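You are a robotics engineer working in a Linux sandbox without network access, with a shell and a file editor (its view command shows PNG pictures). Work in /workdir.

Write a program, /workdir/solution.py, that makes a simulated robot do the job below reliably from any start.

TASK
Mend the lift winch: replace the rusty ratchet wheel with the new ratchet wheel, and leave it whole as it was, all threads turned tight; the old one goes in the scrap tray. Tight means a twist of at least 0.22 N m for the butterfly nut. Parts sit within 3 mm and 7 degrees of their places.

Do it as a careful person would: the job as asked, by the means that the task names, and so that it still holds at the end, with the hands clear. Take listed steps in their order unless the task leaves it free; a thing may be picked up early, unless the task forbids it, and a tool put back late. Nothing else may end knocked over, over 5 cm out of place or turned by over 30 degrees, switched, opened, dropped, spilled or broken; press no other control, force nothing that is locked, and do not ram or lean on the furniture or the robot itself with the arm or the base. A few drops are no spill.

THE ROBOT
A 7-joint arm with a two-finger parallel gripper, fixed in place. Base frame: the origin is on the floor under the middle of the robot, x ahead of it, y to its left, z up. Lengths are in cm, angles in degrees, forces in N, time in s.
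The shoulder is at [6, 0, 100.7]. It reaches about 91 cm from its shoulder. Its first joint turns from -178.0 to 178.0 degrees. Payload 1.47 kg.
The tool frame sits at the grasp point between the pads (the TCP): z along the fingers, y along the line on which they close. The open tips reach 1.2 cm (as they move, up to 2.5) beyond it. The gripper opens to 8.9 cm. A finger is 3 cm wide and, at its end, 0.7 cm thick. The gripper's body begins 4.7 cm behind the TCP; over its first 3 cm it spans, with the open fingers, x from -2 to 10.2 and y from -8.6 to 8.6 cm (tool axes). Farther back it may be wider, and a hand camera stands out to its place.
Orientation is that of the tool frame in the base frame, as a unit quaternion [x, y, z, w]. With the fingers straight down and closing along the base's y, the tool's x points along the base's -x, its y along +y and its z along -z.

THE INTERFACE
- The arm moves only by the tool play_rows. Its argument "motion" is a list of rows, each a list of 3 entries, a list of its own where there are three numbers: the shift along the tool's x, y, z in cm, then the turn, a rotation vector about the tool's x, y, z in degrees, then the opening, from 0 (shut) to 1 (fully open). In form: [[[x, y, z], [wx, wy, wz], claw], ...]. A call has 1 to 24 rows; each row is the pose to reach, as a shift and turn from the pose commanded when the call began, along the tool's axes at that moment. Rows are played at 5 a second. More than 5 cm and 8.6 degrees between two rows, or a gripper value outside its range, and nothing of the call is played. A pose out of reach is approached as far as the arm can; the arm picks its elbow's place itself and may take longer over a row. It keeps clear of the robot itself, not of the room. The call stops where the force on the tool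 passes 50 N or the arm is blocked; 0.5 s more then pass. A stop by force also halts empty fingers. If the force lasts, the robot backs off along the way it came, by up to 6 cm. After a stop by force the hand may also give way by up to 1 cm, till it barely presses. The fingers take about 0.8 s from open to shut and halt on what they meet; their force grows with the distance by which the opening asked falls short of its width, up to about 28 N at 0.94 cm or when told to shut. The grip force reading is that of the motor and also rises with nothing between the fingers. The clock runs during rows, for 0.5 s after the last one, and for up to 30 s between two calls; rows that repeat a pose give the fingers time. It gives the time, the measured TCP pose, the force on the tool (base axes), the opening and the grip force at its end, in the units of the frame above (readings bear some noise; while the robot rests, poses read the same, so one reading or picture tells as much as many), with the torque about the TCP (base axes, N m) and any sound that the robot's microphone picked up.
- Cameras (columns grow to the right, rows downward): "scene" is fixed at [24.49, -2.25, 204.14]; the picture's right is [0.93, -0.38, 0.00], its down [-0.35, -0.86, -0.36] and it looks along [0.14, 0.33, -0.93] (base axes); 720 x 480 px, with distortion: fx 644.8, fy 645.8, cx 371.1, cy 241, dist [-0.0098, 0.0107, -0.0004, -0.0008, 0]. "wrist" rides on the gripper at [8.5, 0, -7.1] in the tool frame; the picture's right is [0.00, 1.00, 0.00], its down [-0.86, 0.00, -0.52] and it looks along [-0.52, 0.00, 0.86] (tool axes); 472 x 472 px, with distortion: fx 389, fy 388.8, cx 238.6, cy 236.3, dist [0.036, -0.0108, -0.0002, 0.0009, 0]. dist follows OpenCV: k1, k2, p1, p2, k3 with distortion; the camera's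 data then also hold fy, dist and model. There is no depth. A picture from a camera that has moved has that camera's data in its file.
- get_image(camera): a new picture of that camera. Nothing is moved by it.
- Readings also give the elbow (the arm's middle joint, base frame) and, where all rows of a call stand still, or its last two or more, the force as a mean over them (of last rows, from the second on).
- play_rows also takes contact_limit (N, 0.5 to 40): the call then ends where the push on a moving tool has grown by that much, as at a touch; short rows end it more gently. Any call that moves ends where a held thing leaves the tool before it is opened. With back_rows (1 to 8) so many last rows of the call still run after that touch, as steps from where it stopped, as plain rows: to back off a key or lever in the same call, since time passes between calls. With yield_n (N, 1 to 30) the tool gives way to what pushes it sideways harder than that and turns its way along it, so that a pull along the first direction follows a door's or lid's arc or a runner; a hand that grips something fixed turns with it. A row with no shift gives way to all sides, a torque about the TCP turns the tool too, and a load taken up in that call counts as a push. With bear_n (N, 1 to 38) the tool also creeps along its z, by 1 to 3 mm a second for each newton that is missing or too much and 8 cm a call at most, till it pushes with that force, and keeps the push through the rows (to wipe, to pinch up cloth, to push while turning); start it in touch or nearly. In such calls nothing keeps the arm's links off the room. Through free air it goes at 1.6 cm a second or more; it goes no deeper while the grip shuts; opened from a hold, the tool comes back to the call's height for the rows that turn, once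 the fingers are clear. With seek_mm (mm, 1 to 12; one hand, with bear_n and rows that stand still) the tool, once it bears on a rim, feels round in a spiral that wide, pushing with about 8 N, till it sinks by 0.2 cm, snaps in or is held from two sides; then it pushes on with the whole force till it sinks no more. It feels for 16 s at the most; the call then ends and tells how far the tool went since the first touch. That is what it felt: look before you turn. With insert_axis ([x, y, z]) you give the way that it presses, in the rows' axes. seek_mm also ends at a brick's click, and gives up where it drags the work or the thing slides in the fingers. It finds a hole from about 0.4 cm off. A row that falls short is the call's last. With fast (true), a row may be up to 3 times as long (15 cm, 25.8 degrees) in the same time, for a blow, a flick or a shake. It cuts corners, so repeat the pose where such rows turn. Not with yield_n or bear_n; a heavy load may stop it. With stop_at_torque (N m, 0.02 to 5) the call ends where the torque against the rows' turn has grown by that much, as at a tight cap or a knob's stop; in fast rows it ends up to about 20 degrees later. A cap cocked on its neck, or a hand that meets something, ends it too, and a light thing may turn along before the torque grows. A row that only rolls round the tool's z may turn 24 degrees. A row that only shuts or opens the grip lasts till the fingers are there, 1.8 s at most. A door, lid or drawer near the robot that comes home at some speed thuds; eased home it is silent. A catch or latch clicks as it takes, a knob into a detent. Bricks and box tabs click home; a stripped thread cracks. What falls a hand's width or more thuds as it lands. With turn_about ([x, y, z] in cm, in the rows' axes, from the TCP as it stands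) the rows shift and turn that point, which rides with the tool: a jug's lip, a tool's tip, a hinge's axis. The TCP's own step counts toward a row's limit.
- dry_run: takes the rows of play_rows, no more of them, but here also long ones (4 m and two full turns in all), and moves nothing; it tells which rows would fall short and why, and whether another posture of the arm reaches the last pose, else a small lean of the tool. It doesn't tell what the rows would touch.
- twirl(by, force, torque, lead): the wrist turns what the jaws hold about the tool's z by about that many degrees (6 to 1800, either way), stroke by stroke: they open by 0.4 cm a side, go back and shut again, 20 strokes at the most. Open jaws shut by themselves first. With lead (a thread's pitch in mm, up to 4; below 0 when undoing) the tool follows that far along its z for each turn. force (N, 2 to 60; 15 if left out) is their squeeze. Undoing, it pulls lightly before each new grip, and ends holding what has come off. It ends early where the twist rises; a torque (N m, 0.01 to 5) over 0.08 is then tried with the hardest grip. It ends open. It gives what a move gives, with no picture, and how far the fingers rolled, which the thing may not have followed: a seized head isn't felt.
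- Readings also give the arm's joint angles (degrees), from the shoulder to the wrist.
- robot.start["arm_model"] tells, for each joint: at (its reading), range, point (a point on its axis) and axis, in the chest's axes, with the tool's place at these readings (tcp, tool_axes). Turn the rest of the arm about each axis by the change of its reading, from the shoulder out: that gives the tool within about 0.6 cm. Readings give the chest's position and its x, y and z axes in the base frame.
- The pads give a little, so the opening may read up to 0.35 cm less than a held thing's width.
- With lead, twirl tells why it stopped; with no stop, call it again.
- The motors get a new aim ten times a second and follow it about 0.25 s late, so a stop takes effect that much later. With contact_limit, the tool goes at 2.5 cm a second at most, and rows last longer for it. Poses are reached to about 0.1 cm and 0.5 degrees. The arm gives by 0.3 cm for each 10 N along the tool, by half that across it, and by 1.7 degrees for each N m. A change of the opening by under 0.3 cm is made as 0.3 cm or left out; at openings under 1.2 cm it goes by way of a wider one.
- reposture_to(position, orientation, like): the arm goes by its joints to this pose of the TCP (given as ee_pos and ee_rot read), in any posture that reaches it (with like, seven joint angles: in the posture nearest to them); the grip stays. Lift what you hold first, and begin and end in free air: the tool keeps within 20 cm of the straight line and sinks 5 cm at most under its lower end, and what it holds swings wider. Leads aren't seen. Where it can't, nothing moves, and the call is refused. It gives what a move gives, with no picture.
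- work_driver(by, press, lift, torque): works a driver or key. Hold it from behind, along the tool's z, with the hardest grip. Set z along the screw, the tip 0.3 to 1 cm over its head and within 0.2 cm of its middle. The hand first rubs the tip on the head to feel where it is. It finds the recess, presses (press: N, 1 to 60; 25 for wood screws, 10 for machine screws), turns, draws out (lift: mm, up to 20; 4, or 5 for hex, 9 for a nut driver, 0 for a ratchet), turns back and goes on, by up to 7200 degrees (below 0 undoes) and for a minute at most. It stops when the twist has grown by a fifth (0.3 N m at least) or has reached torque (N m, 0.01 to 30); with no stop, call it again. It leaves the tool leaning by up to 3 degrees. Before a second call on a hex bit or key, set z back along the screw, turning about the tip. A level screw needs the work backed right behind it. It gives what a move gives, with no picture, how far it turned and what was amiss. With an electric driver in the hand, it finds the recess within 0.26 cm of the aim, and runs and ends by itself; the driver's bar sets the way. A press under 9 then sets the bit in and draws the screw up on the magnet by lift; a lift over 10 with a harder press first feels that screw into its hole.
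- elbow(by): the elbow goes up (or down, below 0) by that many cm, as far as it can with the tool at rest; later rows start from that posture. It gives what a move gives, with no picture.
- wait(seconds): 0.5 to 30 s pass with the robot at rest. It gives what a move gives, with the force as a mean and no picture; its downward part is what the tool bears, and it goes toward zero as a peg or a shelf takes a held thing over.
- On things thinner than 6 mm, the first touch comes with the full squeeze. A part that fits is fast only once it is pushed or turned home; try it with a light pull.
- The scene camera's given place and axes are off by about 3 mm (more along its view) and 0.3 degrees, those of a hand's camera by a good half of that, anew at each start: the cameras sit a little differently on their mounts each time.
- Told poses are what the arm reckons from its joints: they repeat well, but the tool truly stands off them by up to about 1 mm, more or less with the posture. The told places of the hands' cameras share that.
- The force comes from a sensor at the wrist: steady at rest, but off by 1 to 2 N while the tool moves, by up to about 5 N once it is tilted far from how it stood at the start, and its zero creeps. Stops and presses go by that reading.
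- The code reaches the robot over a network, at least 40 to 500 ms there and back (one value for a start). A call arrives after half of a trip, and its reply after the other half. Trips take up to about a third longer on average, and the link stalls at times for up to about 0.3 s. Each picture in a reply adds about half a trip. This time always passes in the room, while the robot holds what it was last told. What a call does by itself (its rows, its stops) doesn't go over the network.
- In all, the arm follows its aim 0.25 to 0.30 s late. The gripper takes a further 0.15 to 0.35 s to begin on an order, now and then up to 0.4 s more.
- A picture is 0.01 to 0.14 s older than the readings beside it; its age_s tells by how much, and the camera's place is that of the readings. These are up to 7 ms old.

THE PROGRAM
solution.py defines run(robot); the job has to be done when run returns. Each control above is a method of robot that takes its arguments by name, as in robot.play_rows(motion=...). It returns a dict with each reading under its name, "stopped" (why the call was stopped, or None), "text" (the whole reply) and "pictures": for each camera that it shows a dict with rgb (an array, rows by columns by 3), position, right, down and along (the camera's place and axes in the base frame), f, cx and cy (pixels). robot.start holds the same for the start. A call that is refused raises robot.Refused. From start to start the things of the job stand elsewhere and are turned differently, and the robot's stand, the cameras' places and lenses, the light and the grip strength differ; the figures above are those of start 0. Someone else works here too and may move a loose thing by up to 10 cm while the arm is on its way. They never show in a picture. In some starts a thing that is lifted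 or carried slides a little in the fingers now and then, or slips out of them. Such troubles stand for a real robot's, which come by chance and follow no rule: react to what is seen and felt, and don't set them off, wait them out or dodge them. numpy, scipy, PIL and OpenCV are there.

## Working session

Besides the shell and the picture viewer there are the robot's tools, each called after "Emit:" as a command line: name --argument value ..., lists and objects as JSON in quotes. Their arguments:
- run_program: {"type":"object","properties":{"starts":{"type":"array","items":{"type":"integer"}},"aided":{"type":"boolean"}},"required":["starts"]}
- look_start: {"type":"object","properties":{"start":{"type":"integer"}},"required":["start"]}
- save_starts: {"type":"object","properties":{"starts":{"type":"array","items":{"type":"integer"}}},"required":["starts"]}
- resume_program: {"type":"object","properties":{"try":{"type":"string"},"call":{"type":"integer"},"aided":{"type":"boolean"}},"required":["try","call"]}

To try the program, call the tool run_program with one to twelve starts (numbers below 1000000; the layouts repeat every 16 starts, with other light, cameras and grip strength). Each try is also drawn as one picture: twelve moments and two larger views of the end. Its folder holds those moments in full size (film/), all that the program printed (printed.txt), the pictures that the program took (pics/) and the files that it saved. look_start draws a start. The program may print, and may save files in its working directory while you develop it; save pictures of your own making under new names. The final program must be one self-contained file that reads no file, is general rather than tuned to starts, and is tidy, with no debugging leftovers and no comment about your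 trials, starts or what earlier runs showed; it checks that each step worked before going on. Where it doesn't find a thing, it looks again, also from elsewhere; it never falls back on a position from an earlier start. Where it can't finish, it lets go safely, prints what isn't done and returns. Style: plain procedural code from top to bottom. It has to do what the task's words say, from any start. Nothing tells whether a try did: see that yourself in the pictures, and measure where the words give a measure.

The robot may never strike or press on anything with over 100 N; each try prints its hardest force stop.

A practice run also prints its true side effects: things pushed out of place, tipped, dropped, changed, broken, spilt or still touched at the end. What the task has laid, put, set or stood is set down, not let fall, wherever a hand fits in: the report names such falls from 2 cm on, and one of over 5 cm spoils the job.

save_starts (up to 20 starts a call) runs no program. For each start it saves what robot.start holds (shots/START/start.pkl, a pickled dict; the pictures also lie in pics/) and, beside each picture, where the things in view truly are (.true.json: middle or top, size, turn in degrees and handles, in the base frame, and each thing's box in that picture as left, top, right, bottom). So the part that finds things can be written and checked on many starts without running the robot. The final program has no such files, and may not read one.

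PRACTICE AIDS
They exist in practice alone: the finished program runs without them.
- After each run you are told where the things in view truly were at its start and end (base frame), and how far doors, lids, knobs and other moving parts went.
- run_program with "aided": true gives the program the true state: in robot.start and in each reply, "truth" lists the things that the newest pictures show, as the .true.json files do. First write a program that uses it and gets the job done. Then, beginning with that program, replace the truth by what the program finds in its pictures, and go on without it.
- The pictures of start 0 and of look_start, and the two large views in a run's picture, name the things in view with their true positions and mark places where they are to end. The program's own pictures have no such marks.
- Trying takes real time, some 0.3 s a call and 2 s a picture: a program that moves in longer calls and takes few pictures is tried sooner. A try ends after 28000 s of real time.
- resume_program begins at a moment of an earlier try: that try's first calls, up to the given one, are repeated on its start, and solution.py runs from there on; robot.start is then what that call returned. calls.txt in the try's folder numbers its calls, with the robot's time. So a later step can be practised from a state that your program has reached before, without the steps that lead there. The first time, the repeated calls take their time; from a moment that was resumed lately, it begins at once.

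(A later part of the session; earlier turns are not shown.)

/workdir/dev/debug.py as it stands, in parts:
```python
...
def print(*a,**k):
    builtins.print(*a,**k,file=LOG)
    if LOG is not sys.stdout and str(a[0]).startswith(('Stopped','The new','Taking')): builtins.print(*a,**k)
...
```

View /workdir/dev/final_check.png

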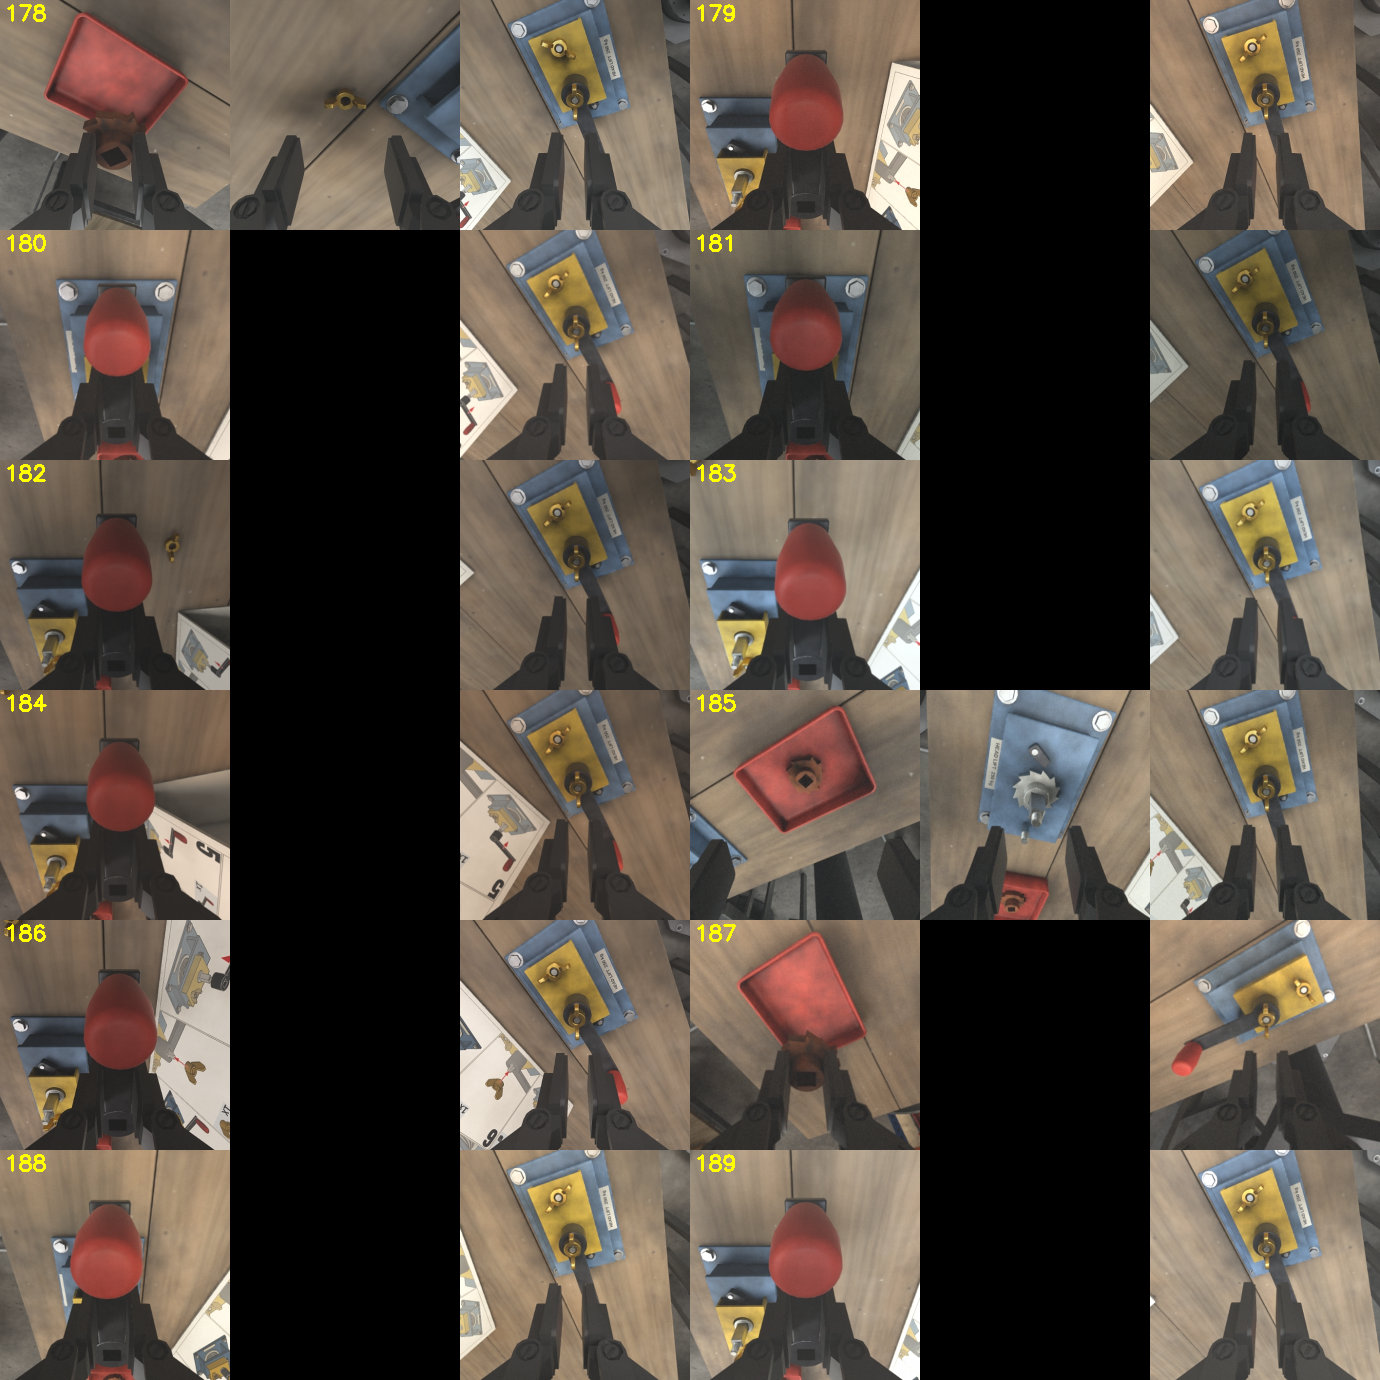

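```bash
cd /workdir; python3 - <<'E'
import glob, cv2, numpy as np, json
tiles=[]
for s in range(178,190):
    d=f'runs/041_start{s}'
    pics=sorted(glob.glob(d+'/pics/*_wrist.png'))
    def share(p):
        im=cv2.imread(p).astype(int); b,g,r=im[...,0],im[...,1],im[...,2]
        return ((r>2*b)&(g>1.6*b)&(g>60)).mean(), ((b>1.15*r)&(b>45))[40:330,130:350].mean()
    c=[p for p in pics if share(p)[0]<0.008 and share(p)[1]>0.35]
    t=cv2.resize(cv2.imread(c[-1]),(300,300),interpolation=cv2.INTER_AREA) if c else np.zeros((300,300,3),np.uint8)
    cv2.putText(t,str(s),(4,20),0,0.7,(0,255,255),2); tiles.append(t)
top=np.vstack([np.hstack(tiles[i:i+4]) for i in range(0,12,4)])
ends=[]
for s in (178,188):
    f=sorted(glob.glob(f'runs/041_start{s}/film/*')); print([x.split('/')[-1] for x in f])
    im=cv2.imread(f'runs/041_start{s}/film.png')[400:600]
    im=cv2.resize(im,(1200,188)); cv2.putText(im,str(s),(60,20),0,0.7,(0,255,255),2); ends.append(im)
cv2.imwrite('dev/final_check2.png',np.vstack([top,*ends]))
E
```

```text
['00_0s.png', '01_38s.png', '02_67s.png', '03_109s.png', '04_138s.png', '05_200s.png', '06_255s.png', '07_351s.png', '08_434s.png', '09_600s.png', '10_702s.png', '11_783s.png']
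['00_0s.png', '01_21s.png', '02_63s.png', '03_91s.png', '04_118s.png', '05_169s.png', '06_221s.png', '07_309s.png', '08_384s.png', '09_479s.png', '10_665s.png', '11_730s.png']
```

View /workdir/dev/final_check2.png

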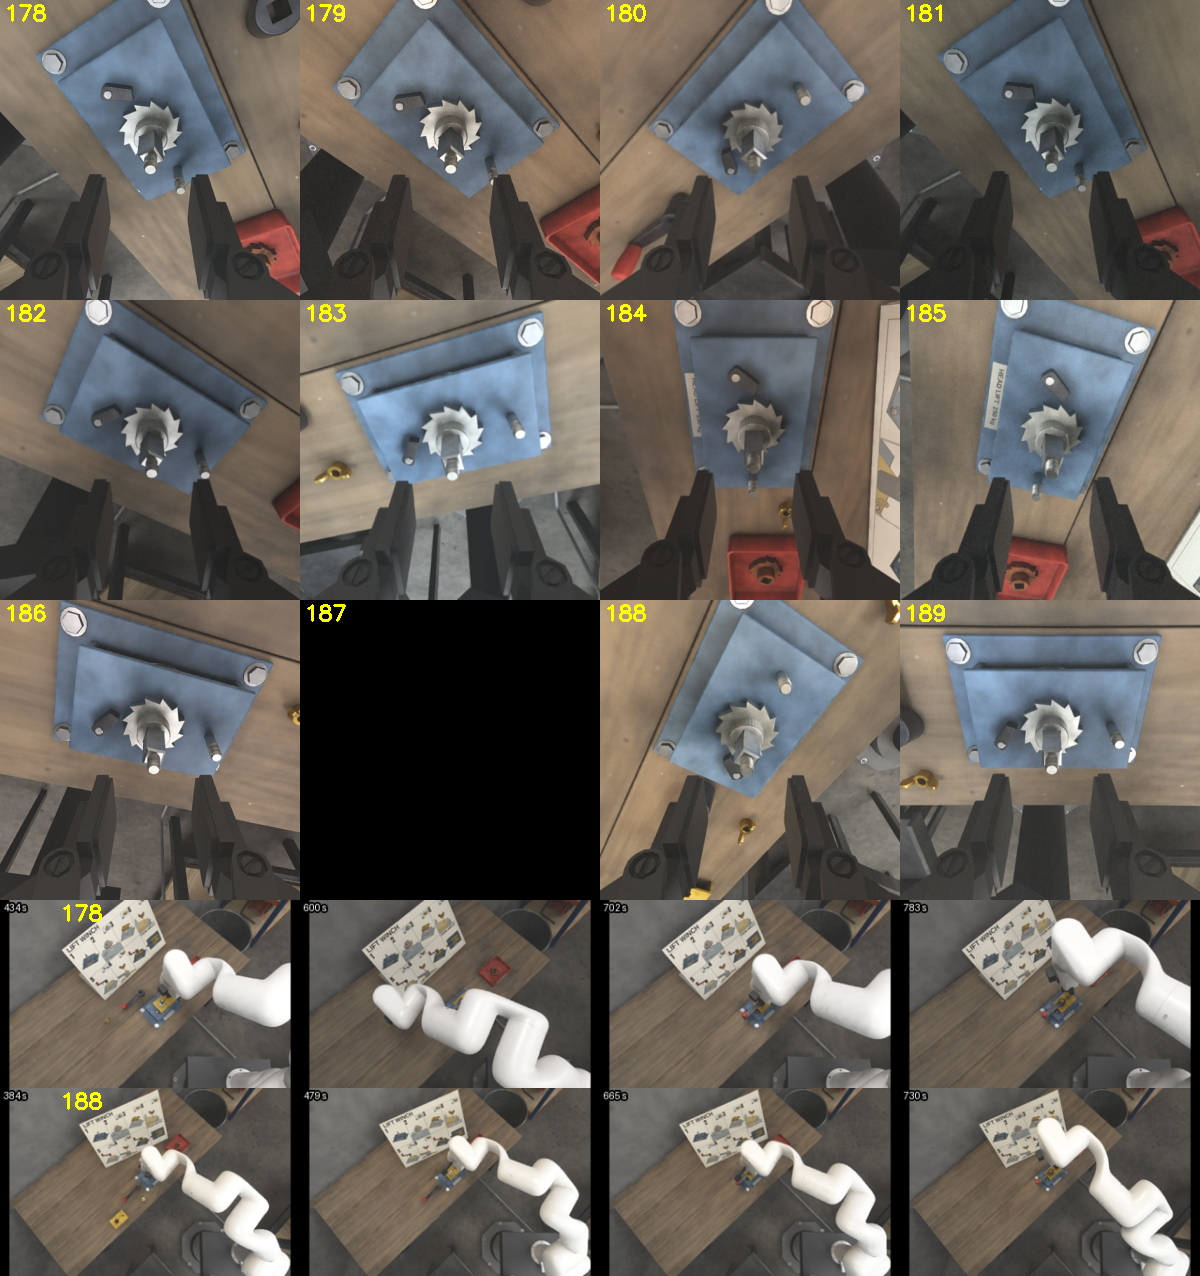

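```bash
cd /workdir; python3 - <<'E'
import glob, cv2, numpy as np
pics=sorted(glob.glob('runs/041_start187/pics/*_wrist.png'))[10:22]
t=[]
for p in pics:
    im=cv2.resize(cv2.imread(p),(236,236),interpolation=cv2.INTER_AREA); cv2.putText(im,p[-13:-10],(4,20),0,0.7,(0,255,255),2); t.append(im)
cv2.imwrite('dev/final_check3.png',np.vstack([np.hstack(t[i:i+4]) for i in range(0,12,4)]))
E
cmp solution.py runs/041_start187/solution.py && echo same-as-tested
```

```text
same-as-tested
```

View /workdir/dev/final_check3.png

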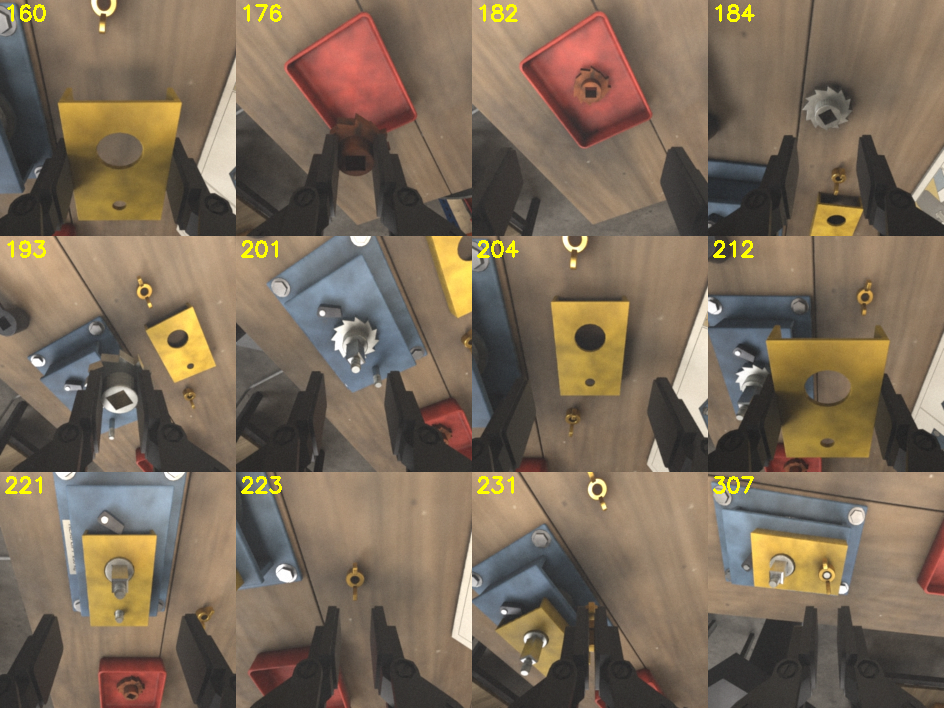

